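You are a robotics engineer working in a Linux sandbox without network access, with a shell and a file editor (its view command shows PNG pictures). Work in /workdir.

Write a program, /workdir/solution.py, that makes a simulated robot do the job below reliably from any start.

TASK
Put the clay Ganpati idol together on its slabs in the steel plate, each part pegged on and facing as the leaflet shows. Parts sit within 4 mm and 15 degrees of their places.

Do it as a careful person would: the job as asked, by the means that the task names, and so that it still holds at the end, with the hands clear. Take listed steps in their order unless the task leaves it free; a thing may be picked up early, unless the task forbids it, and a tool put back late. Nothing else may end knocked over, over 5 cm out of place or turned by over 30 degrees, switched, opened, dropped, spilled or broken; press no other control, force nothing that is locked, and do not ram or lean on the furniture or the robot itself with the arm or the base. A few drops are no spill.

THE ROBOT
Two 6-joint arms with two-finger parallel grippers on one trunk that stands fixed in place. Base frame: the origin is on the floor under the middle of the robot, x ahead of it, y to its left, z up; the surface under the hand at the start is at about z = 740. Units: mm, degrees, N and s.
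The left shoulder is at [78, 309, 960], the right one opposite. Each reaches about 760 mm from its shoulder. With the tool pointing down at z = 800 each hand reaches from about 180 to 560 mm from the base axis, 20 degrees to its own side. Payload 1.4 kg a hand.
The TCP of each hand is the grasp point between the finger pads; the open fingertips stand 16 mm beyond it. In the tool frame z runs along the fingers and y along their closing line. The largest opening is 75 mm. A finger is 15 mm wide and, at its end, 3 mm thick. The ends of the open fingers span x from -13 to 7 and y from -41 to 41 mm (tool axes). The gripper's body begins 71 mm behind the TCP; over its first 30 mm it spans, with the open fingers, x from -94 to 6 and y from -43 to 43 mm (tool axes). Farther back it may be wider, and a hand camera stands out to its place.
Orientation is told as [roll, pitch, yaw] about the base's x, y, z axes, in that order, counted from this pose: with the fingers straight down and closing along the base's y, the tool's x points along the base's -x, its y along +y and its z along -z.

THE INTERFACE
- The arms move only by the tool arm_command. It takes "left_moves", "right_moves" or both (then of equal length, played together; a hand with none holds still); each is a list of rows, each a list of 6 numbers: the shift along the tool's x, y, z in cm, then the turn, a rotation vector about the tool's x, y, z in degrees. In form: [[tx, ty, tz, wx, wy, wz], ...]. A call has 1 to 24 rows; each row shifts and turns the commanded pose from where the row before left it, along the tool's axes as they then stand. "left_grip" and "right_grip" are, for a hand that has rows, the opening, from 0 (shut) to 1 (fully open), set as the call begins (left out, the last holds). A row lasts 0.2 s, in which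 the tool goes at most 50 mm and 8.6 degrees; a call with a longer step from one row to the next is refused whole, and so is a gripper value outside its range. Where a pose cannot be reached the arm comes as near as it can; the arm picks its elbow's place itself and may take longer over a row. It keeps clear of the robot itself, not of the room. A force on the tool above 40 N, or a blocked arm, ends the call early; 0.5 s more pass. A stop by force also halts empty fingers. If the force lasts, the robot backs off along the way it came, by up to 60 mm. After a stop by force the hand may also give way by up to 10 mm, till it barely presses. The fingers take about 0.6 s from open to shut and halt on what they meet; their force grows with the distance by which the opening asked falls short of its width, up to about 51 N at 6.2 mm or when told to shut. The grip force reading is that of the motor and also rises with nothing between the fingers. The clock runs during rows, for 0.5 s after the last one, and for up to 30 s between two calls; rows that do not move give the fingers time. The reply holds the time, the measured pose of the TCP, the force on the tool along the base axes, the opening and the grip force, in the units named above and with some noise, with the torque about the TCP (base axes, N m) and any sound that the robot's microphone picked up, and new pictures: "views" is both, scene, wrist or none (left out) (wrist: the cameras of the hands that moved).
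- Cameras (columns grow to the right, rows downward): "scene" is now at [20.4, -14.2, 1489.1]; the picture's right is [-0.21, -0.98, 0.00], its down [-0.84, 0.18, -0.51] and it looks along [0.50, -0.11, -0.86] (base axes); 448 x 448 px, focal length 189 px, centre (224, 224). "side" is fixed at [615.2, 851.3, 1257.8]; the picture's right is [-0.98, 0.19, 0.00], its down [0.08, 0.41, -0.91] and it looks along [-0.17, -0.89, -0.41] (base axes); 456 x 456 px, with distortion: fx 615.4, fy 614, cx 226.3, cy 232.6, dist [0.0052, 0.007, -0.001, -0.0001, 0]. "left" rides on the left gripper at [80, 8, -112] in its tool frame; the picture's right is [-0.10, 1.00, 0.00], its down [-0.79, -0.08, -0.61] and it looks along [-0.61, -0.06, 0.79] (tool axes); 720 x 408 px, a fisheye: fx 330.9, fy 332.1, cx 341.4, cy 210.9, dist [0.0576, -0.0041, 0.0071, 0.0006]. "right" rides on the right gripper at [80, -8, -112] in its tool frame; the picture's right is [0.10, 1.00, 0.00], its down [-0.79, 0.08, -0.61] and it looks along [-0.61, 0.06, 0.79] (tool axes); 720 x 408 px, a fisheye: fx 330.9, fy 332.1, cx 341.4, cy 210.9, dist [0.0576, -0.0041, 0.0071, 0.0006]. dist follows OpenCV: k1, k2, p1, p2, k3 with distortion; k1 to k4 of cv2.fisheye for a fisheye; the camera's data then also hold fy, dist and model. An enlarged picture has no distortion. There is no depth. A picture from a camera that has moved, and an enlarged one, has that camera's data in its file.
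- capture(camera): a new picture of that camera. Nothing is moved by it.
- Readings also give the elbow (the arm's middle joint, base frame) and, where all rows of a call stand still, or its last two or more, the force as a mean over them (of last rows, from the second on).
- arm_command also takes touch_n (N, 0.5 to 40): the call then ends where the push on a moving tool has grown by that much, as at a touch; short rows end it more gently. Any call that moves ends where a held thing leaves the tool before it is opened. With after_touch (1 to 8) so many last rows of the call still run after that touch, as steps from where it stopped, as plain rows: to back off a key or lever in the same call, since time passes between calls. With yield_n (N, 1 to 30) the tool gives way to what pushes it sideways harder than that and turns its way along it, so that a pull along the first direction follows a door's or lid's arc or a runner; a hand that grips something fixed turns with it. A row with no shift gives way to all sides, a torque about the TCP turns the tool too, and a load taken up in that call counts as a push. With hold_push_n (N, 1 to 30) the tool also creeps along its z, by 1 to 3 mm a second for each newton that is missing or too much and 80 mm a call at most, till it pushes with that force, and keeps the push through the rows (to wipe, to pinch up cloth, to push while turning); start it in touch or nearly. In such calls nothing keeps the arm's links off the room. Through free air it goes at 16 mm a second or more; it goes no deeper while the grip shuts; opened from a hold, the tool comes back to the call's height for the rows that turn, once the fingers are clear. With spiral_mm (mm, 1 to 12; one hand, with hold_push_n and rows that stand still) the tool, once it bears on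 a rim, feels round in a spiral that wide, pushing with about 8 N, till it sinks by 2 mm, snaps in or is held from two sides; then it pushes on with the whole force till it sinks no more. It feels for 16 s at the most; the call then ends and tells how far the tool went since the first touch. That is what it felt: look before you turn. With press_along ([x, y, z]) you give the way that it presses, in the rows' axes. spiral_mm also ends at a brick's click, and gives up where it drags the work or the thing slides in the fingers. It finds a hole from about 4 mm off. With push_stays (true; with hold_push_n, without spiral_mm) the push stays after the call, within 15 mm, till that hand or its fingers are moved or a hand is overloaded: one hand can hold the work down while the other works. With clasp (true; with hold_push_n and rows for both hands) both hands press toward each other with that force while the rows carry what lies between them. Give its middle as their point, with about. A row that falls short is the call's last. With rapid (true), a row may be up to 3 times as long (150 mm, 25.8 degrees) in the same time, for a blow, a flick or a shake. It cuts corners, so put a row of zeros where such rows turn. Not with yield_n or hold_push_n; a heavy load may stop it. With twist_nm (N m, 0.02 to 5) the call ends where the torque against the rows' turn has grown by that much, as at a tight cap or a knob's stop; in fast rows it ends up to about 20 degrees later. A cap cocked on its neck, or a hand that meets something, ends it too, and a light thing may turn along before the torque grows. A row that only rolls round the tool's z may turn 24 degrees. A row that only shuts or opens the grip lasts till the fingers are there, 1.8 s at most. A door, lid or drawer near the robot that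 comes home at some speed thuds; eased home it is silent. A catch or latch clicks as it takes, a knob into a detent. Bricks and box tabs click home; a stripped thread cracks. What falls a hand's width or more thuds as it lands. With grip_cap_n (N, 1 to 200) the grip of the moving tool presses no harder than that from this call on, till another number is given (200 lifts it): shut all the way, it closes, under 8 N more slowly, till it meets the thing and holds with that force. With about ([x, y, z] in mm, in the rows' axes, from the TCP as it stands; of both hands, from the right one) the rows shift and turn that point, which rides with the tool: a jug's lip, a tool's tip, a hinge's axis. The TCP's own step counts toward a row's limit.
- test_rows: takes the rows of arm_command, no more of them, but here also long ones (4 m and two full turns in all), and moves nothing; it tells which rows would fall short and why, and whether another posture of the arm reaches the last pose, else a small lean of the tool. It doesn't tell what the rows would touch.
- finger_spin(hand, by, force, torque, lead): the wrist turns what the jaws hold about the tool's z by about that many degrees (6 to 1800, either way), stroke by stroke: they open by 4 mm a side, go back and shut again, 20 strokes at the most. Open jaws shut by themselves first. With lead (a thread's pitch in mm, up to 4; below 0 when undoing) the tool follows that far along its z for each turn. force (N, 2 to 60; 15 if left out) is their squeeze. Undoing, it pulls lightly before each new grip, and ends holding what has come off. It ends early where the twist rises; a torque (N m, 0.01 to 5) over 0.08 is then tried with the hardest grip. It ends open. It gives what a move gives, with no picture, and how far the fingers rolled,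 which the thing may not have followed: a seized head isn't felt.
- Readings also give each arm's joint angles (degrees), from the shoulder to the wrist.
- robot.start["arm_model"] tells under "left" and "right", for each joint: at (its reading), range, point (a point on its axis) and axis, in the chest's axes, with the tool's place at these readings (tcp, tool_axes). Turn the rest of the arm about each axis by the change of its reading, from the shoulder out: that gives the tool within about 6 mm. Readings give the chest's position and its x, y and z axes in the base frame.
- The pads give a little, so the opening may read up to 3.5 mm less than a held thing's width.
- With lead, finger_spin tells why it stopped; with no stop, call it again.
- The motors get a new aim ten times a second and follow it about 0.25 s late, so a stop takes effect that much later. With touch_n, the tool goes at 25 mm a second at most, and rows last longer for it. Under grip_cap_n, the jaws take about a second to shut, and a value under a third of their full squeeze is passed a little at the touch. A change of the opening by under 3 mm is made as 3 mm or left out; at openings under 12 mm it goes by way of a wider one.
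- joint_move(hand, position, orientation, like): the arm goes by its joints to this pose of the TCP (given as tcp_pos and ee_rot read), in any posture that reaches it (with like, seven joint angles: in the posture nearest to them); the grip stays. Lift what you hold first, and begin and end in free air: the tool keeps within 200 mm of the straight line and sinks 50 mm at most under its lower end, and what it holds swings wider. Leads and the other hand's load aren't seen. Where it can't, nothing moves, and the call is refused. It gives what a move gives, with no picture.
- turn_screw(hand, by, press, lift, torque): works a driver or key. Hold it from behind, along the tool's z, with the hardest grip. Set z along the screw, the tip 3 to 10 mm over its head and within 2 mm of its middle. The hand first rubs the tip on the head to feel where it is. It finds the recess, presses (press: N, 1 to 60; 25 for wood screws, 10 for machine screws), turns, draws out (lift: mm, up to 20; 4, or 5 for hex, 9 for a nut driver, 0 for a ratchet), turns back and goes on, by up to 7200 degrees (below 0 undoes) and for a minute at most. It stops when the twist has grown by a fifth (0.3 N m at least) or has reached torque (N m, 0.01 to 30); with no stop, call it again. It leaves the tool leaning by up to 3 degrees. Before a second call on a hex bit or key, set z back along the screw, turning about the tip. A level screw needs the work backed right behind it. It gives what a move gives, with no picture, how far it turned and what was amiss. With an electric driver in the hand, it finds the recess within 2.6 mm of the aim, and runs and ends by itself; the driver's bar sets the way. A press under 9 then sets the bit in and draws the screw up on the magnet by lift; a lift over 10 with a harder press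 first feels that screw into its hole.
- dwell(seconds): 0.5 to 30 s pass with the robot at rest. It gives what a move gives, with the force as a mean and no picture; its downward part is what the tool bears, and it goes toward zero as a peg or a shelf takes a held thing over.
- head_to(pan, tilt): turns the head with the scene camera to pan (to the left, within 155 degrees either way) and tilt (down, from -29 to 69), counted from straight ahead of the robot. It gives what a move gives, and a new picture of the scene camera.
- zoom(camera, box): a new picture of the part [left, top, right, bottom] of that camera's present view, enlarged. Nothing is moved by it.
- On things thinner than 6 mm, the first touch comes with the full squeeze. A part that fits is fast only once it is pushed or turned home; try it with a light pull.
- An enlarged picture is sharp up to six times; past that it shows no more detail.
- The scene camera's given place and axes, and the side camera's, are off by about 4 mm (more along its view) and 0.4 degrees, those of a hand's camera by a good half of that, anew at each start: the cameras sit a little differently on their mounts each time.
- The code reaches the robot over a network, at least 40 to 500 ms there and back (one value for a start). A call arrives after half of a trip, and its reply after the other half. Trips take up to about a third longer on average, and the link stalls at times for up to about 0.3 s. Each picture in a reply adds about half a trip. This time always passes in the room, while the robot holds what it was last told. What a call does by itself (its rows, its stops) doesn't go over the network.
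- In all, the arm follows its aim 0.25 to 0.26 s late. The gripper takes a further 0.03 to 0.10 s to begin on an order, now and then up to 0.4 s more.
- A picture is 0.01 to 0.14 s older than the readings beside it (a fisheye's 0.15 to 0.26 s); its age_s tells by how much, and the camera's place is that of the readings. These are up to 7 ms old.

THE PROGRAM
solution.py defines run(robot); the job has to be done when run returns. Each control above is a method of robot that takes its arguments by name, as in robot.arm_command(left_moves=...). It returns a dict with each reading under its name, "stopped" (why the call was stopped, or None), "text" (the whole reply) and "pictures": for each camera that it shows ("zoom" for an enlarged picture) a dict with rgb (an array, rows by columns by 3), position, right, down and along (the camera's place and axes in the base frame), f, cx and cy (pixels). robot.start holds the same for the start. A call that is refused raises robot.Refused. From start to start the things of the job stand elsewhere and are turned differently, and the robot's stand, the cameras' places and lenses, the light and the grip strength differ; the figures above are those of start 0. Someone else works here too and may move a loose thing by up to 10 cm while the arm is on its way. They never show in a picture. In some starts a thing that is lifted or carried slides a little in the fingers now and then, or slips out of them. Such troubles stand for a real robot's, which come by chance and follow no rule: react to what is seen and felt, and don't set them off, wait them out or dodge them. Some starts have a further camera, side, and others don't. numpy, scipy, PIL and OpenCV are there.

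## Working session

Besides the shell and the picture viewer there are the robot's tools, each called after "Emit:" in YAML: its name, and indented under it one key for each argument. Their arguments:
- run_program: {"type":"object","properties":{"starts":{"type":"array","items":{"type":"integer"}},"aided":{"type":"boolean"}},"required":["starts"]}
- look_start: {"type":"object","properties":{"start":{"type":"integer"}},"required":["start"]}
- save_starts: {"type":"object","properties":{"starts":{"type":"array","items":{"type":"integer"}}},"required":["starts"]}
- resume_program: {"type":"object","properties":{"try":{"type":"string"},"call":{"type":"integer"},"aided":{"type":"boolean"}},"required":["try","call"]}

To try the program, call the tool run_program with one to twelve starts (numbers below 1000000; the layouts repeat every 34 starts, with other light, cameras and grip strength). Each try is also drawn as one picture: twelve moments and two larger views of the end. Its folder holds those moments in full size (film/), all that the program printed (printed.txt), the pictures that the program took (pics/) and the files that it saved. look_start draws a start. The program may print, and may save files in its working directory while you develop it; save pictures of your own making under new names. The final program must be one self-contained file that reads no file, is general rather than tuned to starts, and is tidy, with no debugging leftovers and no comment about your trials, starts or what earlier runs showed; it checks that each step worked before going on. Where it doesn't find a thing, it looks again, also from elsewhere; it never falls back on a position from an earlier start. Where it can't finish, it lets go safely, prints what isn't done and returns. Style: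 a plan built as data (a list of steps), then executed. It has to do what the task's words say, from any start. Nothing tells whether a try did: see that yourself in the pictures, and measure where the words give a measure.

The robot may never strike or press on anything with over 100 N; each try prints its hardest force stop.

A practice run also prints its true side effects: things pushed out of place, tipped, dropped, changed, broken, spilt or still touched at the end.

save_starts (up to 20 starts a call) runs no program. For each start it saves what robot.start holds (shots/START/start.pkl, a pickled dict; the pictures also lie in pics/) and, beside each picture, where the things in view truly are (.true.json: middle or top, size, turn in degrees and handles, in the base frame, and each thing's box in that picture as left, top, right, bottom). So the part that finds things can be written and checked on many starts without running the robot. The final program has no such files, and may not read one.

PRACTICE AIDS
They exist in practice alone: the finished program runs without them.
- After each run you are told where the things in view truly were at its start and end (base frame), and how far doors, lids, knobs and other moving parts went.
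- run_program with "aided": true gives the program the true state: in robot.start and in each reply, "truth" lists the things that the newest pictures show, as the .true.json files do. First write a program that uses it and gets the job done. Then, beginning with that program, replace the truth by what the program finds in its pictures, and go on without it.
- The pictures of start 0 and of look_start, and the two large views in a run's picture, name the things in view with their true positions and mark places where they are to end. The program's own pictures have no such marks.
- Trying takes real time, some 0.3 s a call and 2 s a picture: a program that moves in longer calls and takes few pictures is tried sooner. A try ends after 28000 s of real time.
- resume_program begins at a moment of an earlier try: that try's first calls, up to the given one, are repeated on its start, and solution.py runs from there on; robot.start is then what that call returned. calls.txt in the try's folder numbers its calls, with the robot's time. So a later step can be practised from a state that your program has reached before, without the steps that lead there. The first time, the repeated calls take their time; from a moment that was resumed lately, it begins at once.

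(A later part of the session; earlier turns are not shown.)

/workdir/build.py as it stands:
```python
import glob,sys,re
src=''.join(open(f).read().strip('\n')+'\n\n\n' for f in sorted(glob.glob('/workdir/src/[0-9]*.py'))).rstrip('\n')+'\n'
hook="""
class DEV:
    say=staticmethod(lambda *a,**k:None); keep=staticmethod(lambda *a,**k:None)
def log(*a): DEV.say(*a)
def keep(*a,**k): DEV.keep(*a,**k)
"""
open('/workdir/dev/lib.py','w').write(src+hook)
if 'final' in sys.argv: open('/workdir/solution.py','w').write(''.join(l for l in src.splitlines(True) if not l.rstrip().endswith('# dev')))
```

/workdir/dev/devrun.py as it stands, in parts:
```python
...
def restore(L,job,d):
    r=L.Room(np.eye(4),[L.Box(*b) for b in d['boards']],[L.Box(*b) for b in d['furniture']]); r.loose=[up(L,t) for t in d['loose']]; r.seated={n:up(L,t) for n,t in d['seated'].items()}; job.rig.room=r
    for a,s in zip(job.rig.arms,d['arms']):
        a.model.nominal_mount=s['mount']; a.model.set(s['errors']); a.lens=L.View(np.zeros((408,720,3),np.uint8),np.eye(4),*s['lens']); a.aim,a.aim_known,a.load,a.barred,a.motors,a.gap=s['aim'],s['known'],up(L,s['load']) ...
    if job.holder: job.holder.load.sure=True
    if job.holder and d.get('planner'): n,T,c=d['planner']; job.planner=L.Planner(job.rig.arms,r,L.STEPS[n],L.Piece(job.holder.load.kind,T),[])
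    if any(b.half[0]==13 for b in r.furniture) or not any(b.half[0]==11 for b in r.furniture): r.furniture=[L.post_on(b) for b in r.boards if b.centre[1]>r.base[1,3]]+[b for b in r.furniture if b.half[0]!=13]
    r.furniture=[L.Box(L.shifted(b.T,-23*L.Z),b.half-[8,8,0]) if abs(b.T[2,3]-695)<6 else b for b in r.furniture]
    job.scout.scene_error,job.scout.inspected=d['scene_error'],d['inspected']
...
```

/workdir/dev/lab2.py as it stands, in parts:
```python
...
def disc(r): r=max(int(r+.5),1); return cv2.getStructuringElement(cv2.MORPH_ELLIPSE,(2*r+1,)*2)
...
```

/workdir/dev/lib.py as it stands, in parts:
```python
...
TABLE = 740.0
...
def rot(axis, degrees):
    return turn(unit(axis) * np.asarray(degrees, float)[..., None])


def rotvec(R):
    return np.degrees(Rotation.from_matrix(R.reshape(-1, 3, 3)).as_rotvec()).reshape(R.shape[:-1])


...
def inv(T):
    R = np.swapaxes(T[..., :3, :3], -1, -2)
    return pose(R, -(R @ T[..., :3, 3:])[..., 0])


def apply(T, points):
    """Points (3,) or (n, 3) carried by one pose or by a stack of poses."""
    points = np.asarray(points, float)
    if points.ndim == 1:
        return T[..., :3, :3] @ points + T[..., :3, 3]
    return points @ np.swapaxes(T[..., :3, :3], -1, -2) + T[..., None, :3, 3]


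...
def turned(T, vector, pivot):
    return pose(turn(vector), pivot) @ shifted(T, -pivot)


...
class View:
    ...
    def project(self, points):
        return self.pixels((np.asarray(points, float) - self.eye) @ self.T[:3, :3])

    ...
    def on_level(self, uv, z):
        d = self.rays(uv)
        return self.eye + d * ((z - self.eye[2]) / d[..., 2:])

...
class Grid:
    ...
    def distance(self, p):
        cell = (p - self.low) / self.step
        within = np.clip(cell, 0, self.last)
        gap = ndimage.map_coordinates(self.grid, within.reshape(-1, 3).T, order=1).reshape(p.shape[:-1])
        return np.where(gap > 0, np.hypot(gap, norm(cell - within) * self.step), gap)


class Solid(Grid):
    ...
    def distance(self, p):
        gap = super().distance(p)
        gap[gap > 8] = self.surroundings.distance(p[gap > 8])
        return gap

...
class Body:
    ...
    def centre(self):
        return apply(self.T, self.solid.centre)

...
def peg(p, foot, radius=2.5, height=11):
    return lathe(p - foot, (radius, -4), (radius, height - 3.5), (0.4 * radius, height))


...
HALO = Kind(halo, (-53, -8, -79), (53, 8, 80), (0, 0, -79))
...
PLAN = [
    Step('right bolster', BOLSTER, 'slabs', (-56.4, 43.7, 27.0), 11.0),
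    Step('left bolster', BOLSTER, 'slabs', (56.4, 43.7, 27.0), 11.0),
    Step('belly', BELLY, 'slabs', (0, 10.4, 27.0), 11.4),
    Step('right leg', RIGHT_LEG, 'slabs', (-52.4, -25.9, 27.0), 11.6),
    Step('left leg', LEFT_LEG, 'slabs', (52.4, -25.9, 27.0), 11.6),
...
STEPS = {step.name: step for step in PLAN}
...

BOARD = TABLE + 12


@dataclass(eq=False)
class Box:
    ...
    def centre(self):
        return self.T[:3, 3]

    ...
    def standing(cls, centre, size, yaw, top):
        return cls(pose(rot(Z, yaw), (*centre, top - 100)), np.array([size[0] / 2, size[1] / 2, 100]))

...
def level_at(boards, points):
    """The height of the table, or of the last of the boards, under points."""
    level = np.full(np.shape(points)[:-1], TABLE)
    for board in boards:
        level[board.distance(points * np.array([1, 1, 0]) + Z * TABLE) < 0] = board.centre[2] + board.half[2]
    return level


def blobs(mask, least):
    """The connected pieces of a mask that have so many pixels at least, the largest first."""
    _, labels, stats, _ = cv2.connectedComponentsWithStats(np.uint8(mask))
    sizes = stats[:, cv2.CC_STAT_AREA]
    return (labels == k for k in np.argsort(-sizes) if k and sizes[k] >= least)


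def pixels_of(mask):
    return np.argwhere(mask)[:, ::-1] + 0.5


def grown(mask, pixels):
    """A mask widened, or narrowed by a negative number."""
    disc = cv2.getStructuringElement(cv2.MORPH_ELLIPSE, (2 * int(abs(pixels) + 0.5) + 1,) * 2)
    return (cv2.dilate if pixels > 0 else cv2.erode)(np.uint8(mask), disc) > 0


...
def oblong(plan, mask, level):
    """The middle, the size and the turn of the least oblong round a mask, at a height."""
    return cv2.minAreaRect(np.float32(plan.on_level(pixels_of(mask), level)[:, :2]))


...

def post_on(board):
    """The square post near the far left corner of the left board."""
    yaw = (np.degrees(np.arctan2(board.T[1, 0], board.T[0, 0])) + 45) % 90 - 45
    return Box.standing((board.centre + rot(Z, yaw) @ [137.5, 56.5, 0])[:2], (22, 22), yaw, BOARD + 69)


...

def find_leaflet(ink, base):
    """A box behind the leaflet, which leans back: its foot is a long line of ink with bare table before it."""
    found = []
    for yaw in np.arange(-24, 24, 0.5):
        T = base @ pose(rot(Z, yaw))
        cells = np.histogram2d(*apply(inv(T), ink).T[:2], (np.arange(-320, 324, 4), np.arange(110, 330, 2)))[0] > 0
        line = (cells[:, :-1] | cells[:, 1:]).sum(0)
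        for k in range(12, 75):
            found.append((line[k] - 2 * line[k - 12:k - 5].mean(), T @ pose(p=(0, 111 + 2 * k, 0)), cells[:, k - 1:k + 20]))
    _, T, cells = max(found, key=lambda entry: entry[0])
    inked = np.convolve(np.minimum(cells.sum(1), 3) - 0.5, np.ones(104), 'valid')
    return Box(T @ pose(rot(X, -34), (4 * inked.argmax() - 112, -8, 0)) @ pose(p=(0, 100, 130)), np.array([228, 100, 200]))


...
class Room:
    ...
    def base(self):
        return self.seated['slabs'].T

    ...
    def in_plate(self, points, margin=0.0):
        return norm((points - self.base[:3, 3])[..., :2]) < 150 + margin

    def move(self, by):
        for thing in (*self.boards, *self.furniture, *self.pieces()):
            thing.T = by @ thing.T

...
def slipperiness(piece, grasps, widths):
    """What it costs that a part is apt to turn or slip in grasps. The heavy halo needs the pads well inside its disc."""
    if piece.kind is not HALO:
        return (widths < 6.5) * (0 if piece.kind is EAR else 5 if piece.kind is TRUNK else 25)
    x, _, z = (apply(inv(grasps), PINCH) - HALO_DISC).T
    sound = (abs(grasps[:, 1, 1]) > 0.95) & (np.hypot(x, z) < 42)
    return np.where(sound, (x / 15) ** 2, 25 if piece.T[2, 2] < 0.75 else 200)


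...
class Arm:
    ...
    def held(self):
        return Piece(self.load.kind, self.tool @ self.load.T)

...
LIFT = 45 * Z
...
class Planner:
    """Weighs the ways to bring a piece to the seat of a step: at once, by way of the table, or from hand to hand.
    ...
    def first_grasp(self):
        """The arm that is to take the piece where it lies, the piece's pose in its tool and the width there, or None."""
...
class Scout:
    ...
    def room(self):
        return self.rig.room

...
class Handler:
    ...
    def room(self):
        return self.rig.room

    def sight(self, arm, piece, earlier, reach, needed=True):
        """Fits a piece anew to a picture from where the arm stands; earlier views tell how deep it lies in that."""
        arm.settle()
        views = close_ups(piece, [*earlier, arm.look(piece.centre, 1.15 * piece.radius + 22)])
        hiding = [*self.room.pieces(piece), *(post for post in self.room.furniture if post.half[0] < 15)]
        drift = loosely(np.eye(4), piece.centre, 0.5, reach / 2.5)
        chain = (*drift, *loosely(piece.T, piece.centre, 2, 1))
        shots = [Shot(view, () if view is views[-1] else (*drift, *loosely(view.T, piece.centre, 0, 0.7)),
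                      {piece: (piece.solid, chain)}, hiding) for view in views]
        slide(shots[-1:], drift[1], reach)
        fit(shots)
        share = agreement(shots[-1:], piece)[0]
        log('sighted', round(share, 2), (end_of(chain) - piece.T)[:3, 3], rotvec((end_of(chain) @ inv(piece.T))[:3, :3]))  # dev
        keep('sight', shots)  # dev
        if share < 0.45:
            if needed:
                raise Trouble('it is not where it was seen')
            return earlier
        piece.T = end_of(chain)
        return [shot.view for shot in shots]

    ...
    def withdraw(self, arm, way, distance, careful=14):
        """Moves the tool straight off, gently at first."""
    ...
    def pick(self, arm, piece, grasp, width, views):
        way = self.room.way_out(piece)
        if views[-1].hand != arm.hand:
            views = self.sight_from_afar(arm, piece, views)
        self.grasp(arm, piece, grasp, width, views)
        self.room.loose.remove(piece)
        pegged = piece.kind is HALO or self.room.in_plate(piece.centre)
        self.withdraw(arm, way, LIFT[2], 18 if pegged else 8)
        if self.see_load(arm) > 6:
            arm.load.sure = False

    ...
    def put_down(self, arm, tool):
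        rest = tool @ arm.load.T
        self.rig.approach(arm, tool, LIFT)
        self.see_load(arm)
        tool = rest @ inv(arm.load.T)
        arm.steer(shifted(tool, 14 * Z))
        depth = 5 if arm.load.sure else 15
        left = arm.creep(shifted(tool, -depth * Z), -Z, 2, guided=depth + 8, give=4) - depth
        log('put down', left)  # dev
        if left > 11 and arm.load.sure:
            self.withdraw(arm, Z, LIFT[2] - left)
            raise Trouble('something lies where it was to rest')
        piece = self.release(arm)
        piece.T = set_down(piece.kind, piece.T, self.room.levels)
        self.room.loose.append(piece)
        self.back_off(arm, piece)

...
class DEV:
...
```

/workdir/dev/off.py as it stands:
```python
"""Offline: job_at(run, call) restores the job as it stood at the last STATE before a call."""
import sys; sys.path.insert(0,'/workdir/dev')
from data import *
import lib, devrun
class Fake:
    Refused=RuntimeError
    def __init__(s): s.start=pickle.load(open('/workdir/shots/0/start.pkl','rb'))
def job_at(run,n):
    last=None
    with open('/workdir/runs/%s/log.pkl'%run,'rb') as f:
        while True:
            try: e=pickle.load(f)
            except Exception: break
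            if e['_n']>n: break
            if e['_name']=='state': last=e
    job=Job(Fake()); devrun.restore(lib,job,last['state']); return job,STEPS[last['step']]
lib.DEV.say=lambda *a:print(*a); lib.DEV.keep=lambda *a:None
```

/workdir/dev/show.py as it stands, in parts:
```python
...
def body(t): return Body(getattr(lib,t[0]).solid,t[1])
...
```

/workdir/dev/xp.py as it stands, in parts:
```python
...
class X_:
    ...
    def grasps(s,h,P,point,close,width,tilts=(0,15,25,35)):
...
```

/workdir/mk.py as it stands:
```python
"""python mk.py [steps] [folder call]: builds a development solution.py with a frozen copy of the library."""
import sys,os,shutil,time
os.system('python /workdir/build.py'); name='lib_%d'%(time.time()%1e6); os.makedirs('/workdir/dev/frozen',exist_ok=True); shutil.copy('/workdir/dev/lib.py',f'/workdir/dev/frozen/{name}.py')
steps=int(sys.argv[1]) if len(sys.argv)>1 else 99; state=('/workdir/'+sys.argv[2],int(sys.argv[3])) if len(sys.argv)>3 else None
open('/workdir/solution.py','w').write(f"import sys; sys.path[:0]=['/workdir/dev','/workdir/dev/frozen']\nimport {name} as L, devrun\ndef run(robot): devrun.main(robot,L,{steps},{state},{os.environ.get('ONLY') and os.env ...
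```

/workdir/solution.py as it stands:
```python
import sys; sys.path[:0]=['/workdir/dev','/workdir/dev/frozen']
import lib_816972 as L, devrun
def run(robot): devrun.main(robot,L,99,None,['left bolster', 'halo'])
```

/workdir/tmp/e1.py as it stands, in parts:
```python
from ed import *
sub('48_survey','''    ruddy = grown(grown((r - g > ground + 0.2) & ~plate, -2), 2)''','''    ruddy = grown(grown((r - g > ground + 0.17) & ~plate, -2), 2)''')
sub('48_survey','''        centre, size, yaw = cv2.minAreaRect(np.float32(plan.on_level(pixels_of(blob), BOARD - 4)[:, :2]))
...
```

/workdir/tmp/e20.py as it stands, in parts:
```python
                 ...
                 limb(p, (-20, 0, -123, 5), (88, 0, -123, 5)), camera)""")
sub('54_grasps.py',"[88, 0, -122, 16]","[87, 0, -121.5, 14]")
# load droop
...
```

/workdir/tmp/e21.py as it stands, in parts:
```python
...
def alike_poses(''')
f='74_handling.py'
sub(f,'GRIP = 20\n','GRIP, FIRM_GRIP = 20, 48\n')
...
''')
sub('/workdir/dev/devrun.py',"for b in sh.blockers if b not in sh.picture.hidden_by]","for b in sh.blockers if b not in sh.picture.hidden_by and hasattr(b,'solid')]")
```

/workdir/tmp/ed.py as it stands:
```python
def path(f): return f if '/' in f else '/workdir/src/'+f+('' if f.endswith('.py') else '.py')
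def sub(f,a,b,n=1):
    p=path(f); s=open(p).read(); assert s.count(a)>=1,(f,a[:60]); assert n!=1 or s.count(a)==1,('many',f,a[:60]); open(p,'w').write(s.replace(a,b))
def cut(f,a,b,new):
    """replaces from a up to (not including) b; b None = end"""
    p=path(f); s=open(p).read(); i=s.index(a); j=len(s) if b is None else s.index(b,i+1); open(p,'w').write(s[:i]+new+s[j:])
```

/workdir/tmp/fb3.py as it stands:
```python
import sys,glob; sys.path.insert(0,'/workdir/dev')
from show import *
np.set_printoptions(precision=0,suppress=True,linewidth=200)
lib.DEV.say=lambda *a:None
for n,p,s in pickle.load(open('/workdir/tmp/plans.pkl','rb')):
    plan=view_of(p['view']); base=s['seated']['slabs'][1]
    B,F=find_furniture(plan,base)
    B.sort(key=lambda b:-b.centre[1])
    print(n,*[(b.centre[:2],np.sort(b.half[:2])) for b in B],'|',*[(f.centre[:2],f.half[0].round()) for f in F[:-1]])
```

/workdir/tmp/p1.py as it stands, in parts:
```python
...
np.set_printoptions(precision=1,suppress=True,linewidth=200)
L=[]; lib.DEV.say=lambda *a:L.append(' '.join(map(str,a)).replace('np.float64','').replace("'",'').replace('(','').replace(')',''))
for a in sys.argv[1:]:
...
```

```bash
cd /workdir; cat > tmp/e2.py <<'E'
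from ed import *
cut('48_survey','def post_on(board):','def find_leaflet','''def fixtures_on(board, side):
    """Boxes round the post and the pegs that stand on the board on one side of the plate."""
    yaw = (np.degrees(np.arctan2(board.T[1, 0], board.T[0, 0])) + 45) % 90 - 45
    return [Box.standing((board.centre + rot(Z, yaw) @ [*place, 0])[:2], size, yaw, BOARD + height)
            for place, size, height in FIXTURES[side]]


def find_furniture(plan, base):
    """The boards, and boxes round what else is in the way: their fixtures, cloth, pots, and last the leaflet."""
    r, g, _ = np.moveaxis(np.log(cv2.GaussianBlur(plan.rgb, (0, 0), 1) + np.float32(8)), 2, 0)
    plate = cv2.circle(np.zeros(r.shape, np.uint8), np.int32(plan.project(base[:3, 3] + 12 * Z)), 190, 1, -1) > 0
    redness = r - g - np.median((r - g)[plan.rgb.any(2) & (r > 4.6)])
    ruddy = grown(grown(grown((redness > 0.17) & ~plate, -2), 7), -5)
    boards, others = [], []
    for blob in blobs(ruddy, 1500):
        body, (centre, size, yaw) = grown(grown(blob, -16), 16), oblong(plan, blob, BOARD - 4)
        if body.sum() > 50000 and np.median(redness[blob]) < 0.6:
            boards.append(Box.standing(*oblong(plan, body, BOARD - 4), BOARD))
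            others += fixtures_on(boards[-1], 'left' if centre[1] > base[1, 3] else 'right')
        elif min(size) > 35 and centre[0] > base[0, 3] - 200:
            others.append(Box.standing(centre, np.subtract(size, 16), yaw, TABLE + 32))
    ink = cv2.morphologyEx(g, cv2.MORPH_BLACKHAT, np.ones((7, 7), np.uint8)) > 0.1
    ink &= ~(plate | grown(plan.clay > 0.5, 10) | grown(ruddy | ~plan.rgb.any(2), 7))
    return boards, [*others, find_leaflet(plan.on_level(pixels_of(ink), TABLE), base)]


''')
sub('48_survey','''BOARD = TABLE + 12
''','''BOARD = TABLE + 12
FIXTURES = {'left': [((137.5, 56.5), (22, 22), 69), ((48, 62.5), (6, 6), 12)],
            'right': [((126, -52), (6, 32), 12), ((49, -63), (6, 6), 12)]}
''')
sub('52_room','''    def move(self, by):''','''    def pegged(self, piece):
        """Whether a loose part may stand on a peg."""
        foot = apply(piece.T, piece.kind.hole)
        return self.in_plate(foot) or any(box.distance(foot) < 12 for box in self.furniture)

    def turn_board(self, pivot, yaw):
        """Turns the board under a point about that, with what stands on it."""
        for board in self.boards:
            if level_at([board], pivot) > TABLE:
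                for thing in [*(thing for thing in self.furniture + self.loose if level_at([board], thing.centre) > TABLE),
                              board]:
                    thing.T = turned(thing.T, yaw * Z, pivot)

    def move(self, by):''')
sub('74_handling','''        pegged = piece.kind is HALO or self.room.in_plate(piece.centre)
''','''        pegged = self.room.pegged(piece)
        if pegged and piece.kind is HALO:
            self.room.turn_board(piece.centre, 0.8 * rotvec((arm.held.T @ inv(piece.T))[:3, :3])[2])
''')
sub('74_handling','''            self.withdraw(arm, Z, LIFT[2] - left)
''','''            self.room.furniture.insert(0, Box.standing(arm.held.centre[:2], (30, 30), 0, TABLE + 25))
            self.withdraw(arm, Z, LIFT[2] - left)
''')
sub('74_handling','''(post for post in self.room.furniture if post.half[0] < 15)''','''(post for post in self.room.furniture if 5 < post.half[0] < 15)''')
sub('54_grasps','''    return np.where(sound, (x / 15) ** 2, 25''','''    skew = np.degrees(np.arccos(np.minimum(abs(grasps[:, 1, 1]), 1)))
    return np.where(sound, (x / 15) ** 2 + (skew / 4) ** 2, 25''')
sub('54_grasps','''    """What it costs that a part is apt to turn or slip in grasps. The heavy halo needs the pads well inside its disc."""''','''    """What it costs that a part is apt to turn or slip in grasps.

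    The heavy halo needs the pads well inside its disc; pinched askew, it turns the board that it is pegged on."""''')
sub('/workdir/dev/devrun.py','''    if any(b.half[0]==13 for b in r.furniture) or not any(b.half[0]==11 for b in r.furniture): r.furniture=[L.post_on(b) for b in r.boards if b.centre[1]>r.base[1,3]]+[b for b in r.furniture if b.half[0]!=13]
''','')
E
python tmp/e2.py && python build.py; sed -i 's/for f in F\[:-1\]\])/for f in F if f.half[0]>12],rotvec(F[-1].T[:3,:3]),s["furniture"][-1][0][:2,3])/' tmp/fb3.py; python tmp/fb3.py | sed 's/array//g; s/np.float64//g; s/[()]//g'; cat tmp/p1.py
```

```text
015_start5 [409., 163.], [125., 162.] [ 411., -451.], [128., 162.] | [641., 438.], 89.0 [ 791., -165.], np.int64228 [-26.  27. -89.] [ 786. -172.]
015_start9 [406., 166.], [125., 164.] [ 411., -437.], [128., 162.] | [638., 452.], 91.0 [ 757., -154.], np.int64228 [-26.  27. -89.] [ 757. -157.]
017_start0 [458., 118.], [126., 163.] [ 461., -510.], [129., 164.] | [695., 402.], 93.0 [ 798., -195.], np.int64228 [-27.  26. -86.] [ 796. -195.]
017_start13 [406., 167.], [126., 162.] [ 405., -448.], [127., 162.] | [641., 442.], 89.0 [ 752., -105.], np.int64228 [-26.  27. -89.] [ 754. -106.]
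017_start5 [409., 163.], [125., 162.] [ 411., -450.], [128., 162.] | [641., 438.], 89.0 [ 790., -166.], np.int64228 [-26.  27. -89.] [ 786. -177.]
017_start6 [407., 162.], [126., 163.] [ 404., -448.], [128., 162.] | [642., 448.], 91.0 [ 783., -148.], np.int64228 [-26.  27. -88.] [ 781. -144.]
018_start1 [508., 162.], [125., 163.] [ 504., -451.], [128., 163.] | [750., 446.], 104.0 [ 849., -151.], np.int64228 [-26.  27. -88.] [ 851. -144.]
018_start10 [404.,  70.], [126., 166.] [ 403., -544.], [128., 162.] | [637., 352.], 90.0 [566., 568.], 26.0 [ 755., -200.], np.int64228 [-27.  25. -82.] [ 759. -218.]
018_start14 [401., 126.], [127., 164.] [ 402., -492.], [127., 163.] | [648., 407.], 92.0 [ 764., -172.], np.int64228 [-27.  26. -86.] [ 766. -173.]
018_start2 [503., 178.], [127., 163.] [ 502., -436.], [127., 162.] | [745., 467.], 105.0 [865., -48.], np.int64228 [-27.  25. -83.] [869. -56.]
018_start7 [448.,  70.], [126., 163.] [ 451., -543.], [128., 162.] | [682., 352.], 92.0 [584., 575.], 53.0 [ 811., -222.], np.int64228 [-27.  26. -85.] [ 816. -235.]
018_start8 [520., 216.], [126., 164.] [ 521., -397.], [127., 163.] | [752., 502.], 119.0 [893., -15.], np.int64228 [-26.  28. -90.] [879. -17.]
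020_start35 [513., 176.], [127., 167.] [ 509., -437.], [126., 163.] | [754., 461.], 98.0 [ 855., -137.], np.int64228 [-27.  27. -88.] [ 851. -140.]
020_start36 [502., 163.], [125., 163.] [ 505., -451.], [128., 164.] | [740., 447.], 101.0 [866., -50.], np.int64228 [-27.  25. -83.] [868. -50.]
020_start37 [492.,  58.], [125., 163.] [ 508., -552.], [128., 163.] | [747., 340.], 95.0 [625., 541.], 29.0 [ 894., -244.], np.int64228 [-25.  29. -94.] [ 891. -248.]
020_start42 [516., 217.], [126., 167.] [ 508., -397.], [127., 163.] | [759., 492.], 98.0 [881., -17.], np.int64228 [-26.  28. -90.] [879. -17.]
020_start44 [416.,  67.], [126., 167.] [ 419., -547.], [128., 164.] | [645., 349.], 90.0 [559., 559.], 29.0 [ 779., -199.], np.int64228 [-28.  25. -81.] [ 769. -218.]
020_start48 [389., 116.], [125., 162.] [ 396., -503.], [128., 162.] | [630., 393.], 89.0 [555., 596.], 18.0 [ 754., -174.], np.int64228 [-27.  26. -85.] [ 765. -169.]
020_start49 [505., 222.], [126., 165.] [ 497., -392.], [128., 162.] | [732., 509.], 120.0 [843., -99.], np.int64228 [-26.  28. -91.] [ 848. -103.]
020_start51 [497., 165.], [126., 163.] [ 513., -447.], [127., 163.] | [748., 455.], 104.0 [ 898., -157.], np.int64228 [-27.  25. -83.] [ 894. -161.]
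021_start69 [506., 166.], [126., 163.] [ 503., -448.], [127., 163.] | [748., 452.], 104.0 [ 848., -149.], np.int64228 [-26.  27. -88.] [ 848. -142.]
021_start70 [504., 160.], [125., 162.] [ 505., -453.], [129., 163.] | [743., 442.], 102.0 [867., -54.], np.int64228 [-27.  25. -82.] [869. -60.]
021_start71 [491.,  62.], [125., 163.] [ 508., -549.], [128., 163.] | [748., 344.], 95.0 [614., 558.], 15.0 [ 891., -253.], np.int64228 [-25.  29. -94.] [ 892. -249.]
021_start72 [420.,  68.], [125., 163.] [ 435., -550.], [128., 163.] | [658., 350.], 92.0 [570., 563.], 35.0 [ 793., -267.], np.int64228 [-26.  28. -91.] [ 779. -270.]
021_start76 [495., 212.], [125., 162.] [ 500., -402.], [128., 163.] | [711., 480.], 108.0 [868., -13.], np.int64228 [-26.  28. -90.] [877. -10.]
021_start77 [410., 171.], [126., 163.] [ 419., -430.], [127., 163.] | [646., 454.], 92.0 [ 765., -148.], np.int64228 [-26.  27. -89.] [ 759. -152.]
021_start80 [509., 162.], [125., 163.] [ 505., -453.], [128., 163.] | [753., 443.], 102.0 [ 896., -115.], np.int64228 [-26.  27. -88.] [ 890. -107.]
021_start83 [512., 211.], [126., 163.] [ 506., -402.], [128., 164.] | [757., 477.], 97.0 [ 855., -104.], np.int64228 [-26.  28. -92.] [ 851. -104.]
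"""p1.py run:call[:kind] ... first_grasp at a logged state"""
import sys,time,os; sys.path.insert(0,'/workdir/dev')
from off import *
np.set_printoptions(precision=1,suppress=True,linewidth=200)
L=[]; lib.DEV.say=lambda *a:L.append(' '.join(map(str,a)).replace('np.float64','').replace("'",'').replace('(','').replace(')',''))
for a in sys.argv[1:]:
    run,n,*k=a.split(':'); job,st=job_at(run,int(n)); room=job.room; A=job.rig.arms
    if k: st=STEPS[k[0]]
    p=max([p for p in room.loose if p.kind is st.kind],key=lambda p:p.share); p.sure=True
    for rep in range(2):
        L.clear(); t=time.process_time(); P=Planner(A,room,st,p,[],bool(os.environ.get("DARE"))); f=P.first_grasp()
        if f: G=inv(f[1]); T=P.lying@G; o='%s pad %s z %s y %s w%.0f'%(f[0].hand,apply(G,PINCH),T[:3,2],T[:3,1],f[2])
        else: h=P.hindrance(); o='NONE, hindrance %s'%(h and h[0].kind.shape.__name__)
        print(a,p.centre.round(),'%.0fs'%(time.process_time()-t),o,'|',' '.join(l for l in L if '[]' not in l),flush=True)
```

```bash
cd /workdir; grep -h "PICK halo" runs/020_start*/say.txt; python tmp/p1.py 020_start36:1712:halo 020_start51:1780:halo 021_start71:250:halo 021_start72:250:halo 021_start83:279:halo 2>&1 | cut -c1-260
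```

```text
1730 t2469 PICK halo right 14 50
2525 t3530 PICK halo right 10 60
2597 t3647 PICK halo right 10 24
1705 t2345 PICK halo right 18 51
1801 t2481 PICK halo right 48 1
1932 t2640 PICK halo right 43 57
1993 t2732 PICK halo right 12 79
1918 t2862 PICK halo right 47 55
1990 t2977 PICK halo right 16 62
2306 t3356 PICK halo right 17 14
2374 t3461 PICK halo right 10 12
1775 t2965 PICK halo right 21 76
1822 t3048 PICK halo right 10 84
1896 t3190 PICK halo left 10 84
020_start36:1712:halo [ 636. -497.  832.] 8s right pad [-2.9  3.8 14.5] z [ 0.1 -0.8 -0.6] y [-1.  -0.1 -0.1] w19 | detours right 11 [64.8, rest, 39.2, rest, 30.7, rest]
020_start36:1712:halo [ 636. -497.  832.] 5s right pad [ 3.1  3.7 32.2] z [ 0.1 -0.9 -0.5] y [-1.  -0.1 -0. ] w19 | detours right 16 [62.9, rest, 36.2, rest, 30.8, rest]
020_start51:1780:halo [ 631. -495.  834.] 5s right pad [-0.3  2.3 33.8] z [ 0.1 -1.  -0.1] y [1.  0.1 0. ] w15 | detours right 12 [55.8, rest, 31.3, rest, 46.6, rest]
020_start51:1780:halo [ 631. -495.  834.] 5s right pad [-4.1  2.7 32.5] z [ 0.1 -1.  -0.2] y [1.  0.1 0. ] w16 | detours right 14 [56.9, rest, 32.4, rest, 38.7, rest]
021_start71:250:halo [ 640. -596.  832.] 4s right pad [-4.1  1.2 53.1] z [ 0.1 -1.  -0.1] y [1.  0.1 0. ] w12 | detours right 9 [61.6, rest, 72.9, rest]
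021_start71:250:halo [ 640. -596.  832.] 4s right pad [-7.6  1.2 53.4] z [ 0.1 -1.  -0. ] y [1.  0.1 0. ] w13 | detours right 8 [61.6, rest, 78.5, rest]
021_start72:250:halo [ 551. -605.  832.] 5s right pad [ 4.4  0.3 27.5] z [-0.  -0.9 -0.5] y [ 1. -0. -0.] w10 | direct [21.5, right] detours right 31 [42.2, rest, 19.2, rest, 14.8, rest]
021_start72:250:halo [ 551. -605.  832.] 5s right pad [ 4.4  0.3 27.5] z [-0.  -0.9 -0.5] y [ 1. -0. -0.] w10 | direct [15.1, right] detours right 34 [42.2, rest, 19.2, rest, 14.8, rest]
021_start83:279:halo [ 630. -455.  832.] 5s right pad [-12.4   6.4   1.9] z [ 0.2 -0.8 -0.6] y [1.  0.1 0.2] w26 | detours right 10 [67.5, rest, 38.0, rest, 41.7, rest]
021_start83:279:halo [ 630. -455.  832.] 5s right pad [-21.5   5.3  -3.5] z [ 0.2 -0.8 -0.6] y [1.  0.1 0.1] w24 | detours right 9 [68.1, rest, 38.6, rest, 40.5, rest]
```

```bash
cd /workdir; ls STOP KILL 2>/dev/null
python mk.py; cat solution.py; rm -rf src_022; cp -r src src_022; free -m; python - <<'E'
import sys,resource; sys.path.insert(0,'/workdir/dev')
from off import *
lib.DEV.say=lambda *a:None
job,st=job_at('020_start36',1712); p=[p for p in job.room.loose if p.kind is HALO][0]
for k in PLAN: k.kind.solid
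P=Planner(job.rig.arms,job.room,STEPS['halo'],p,[]); P.first_grasp()
print(resource.getrusage(resource.RUSAGE_SELF).ru_maxrss/1e3,'MB')
E
grep -h "END" runs/020_start*/say.txt
```

```text
import sys; sys.path[:0]=['/workdir/dev','/workdir/dev/frozen']
import lib_824701 as L, devrun
def run(robot): devrun.main(robot,L,99,None,None)
               total        used        free      shared  buff/cache   available
Mem:            3984         336        3483          13         384        3647
Swap:              0           0           0
245.624 MB
3090 t4301 END cpu 503
2377 t3310 END cpu 454
2033 t2805 END cpu 366
2329 t3531 END cpu 440
2756 t4203 END cpu 489
2534 t3711 END cpu 470
2160 t3156 END cpu 446
2005 t3397 END cpu 353
```

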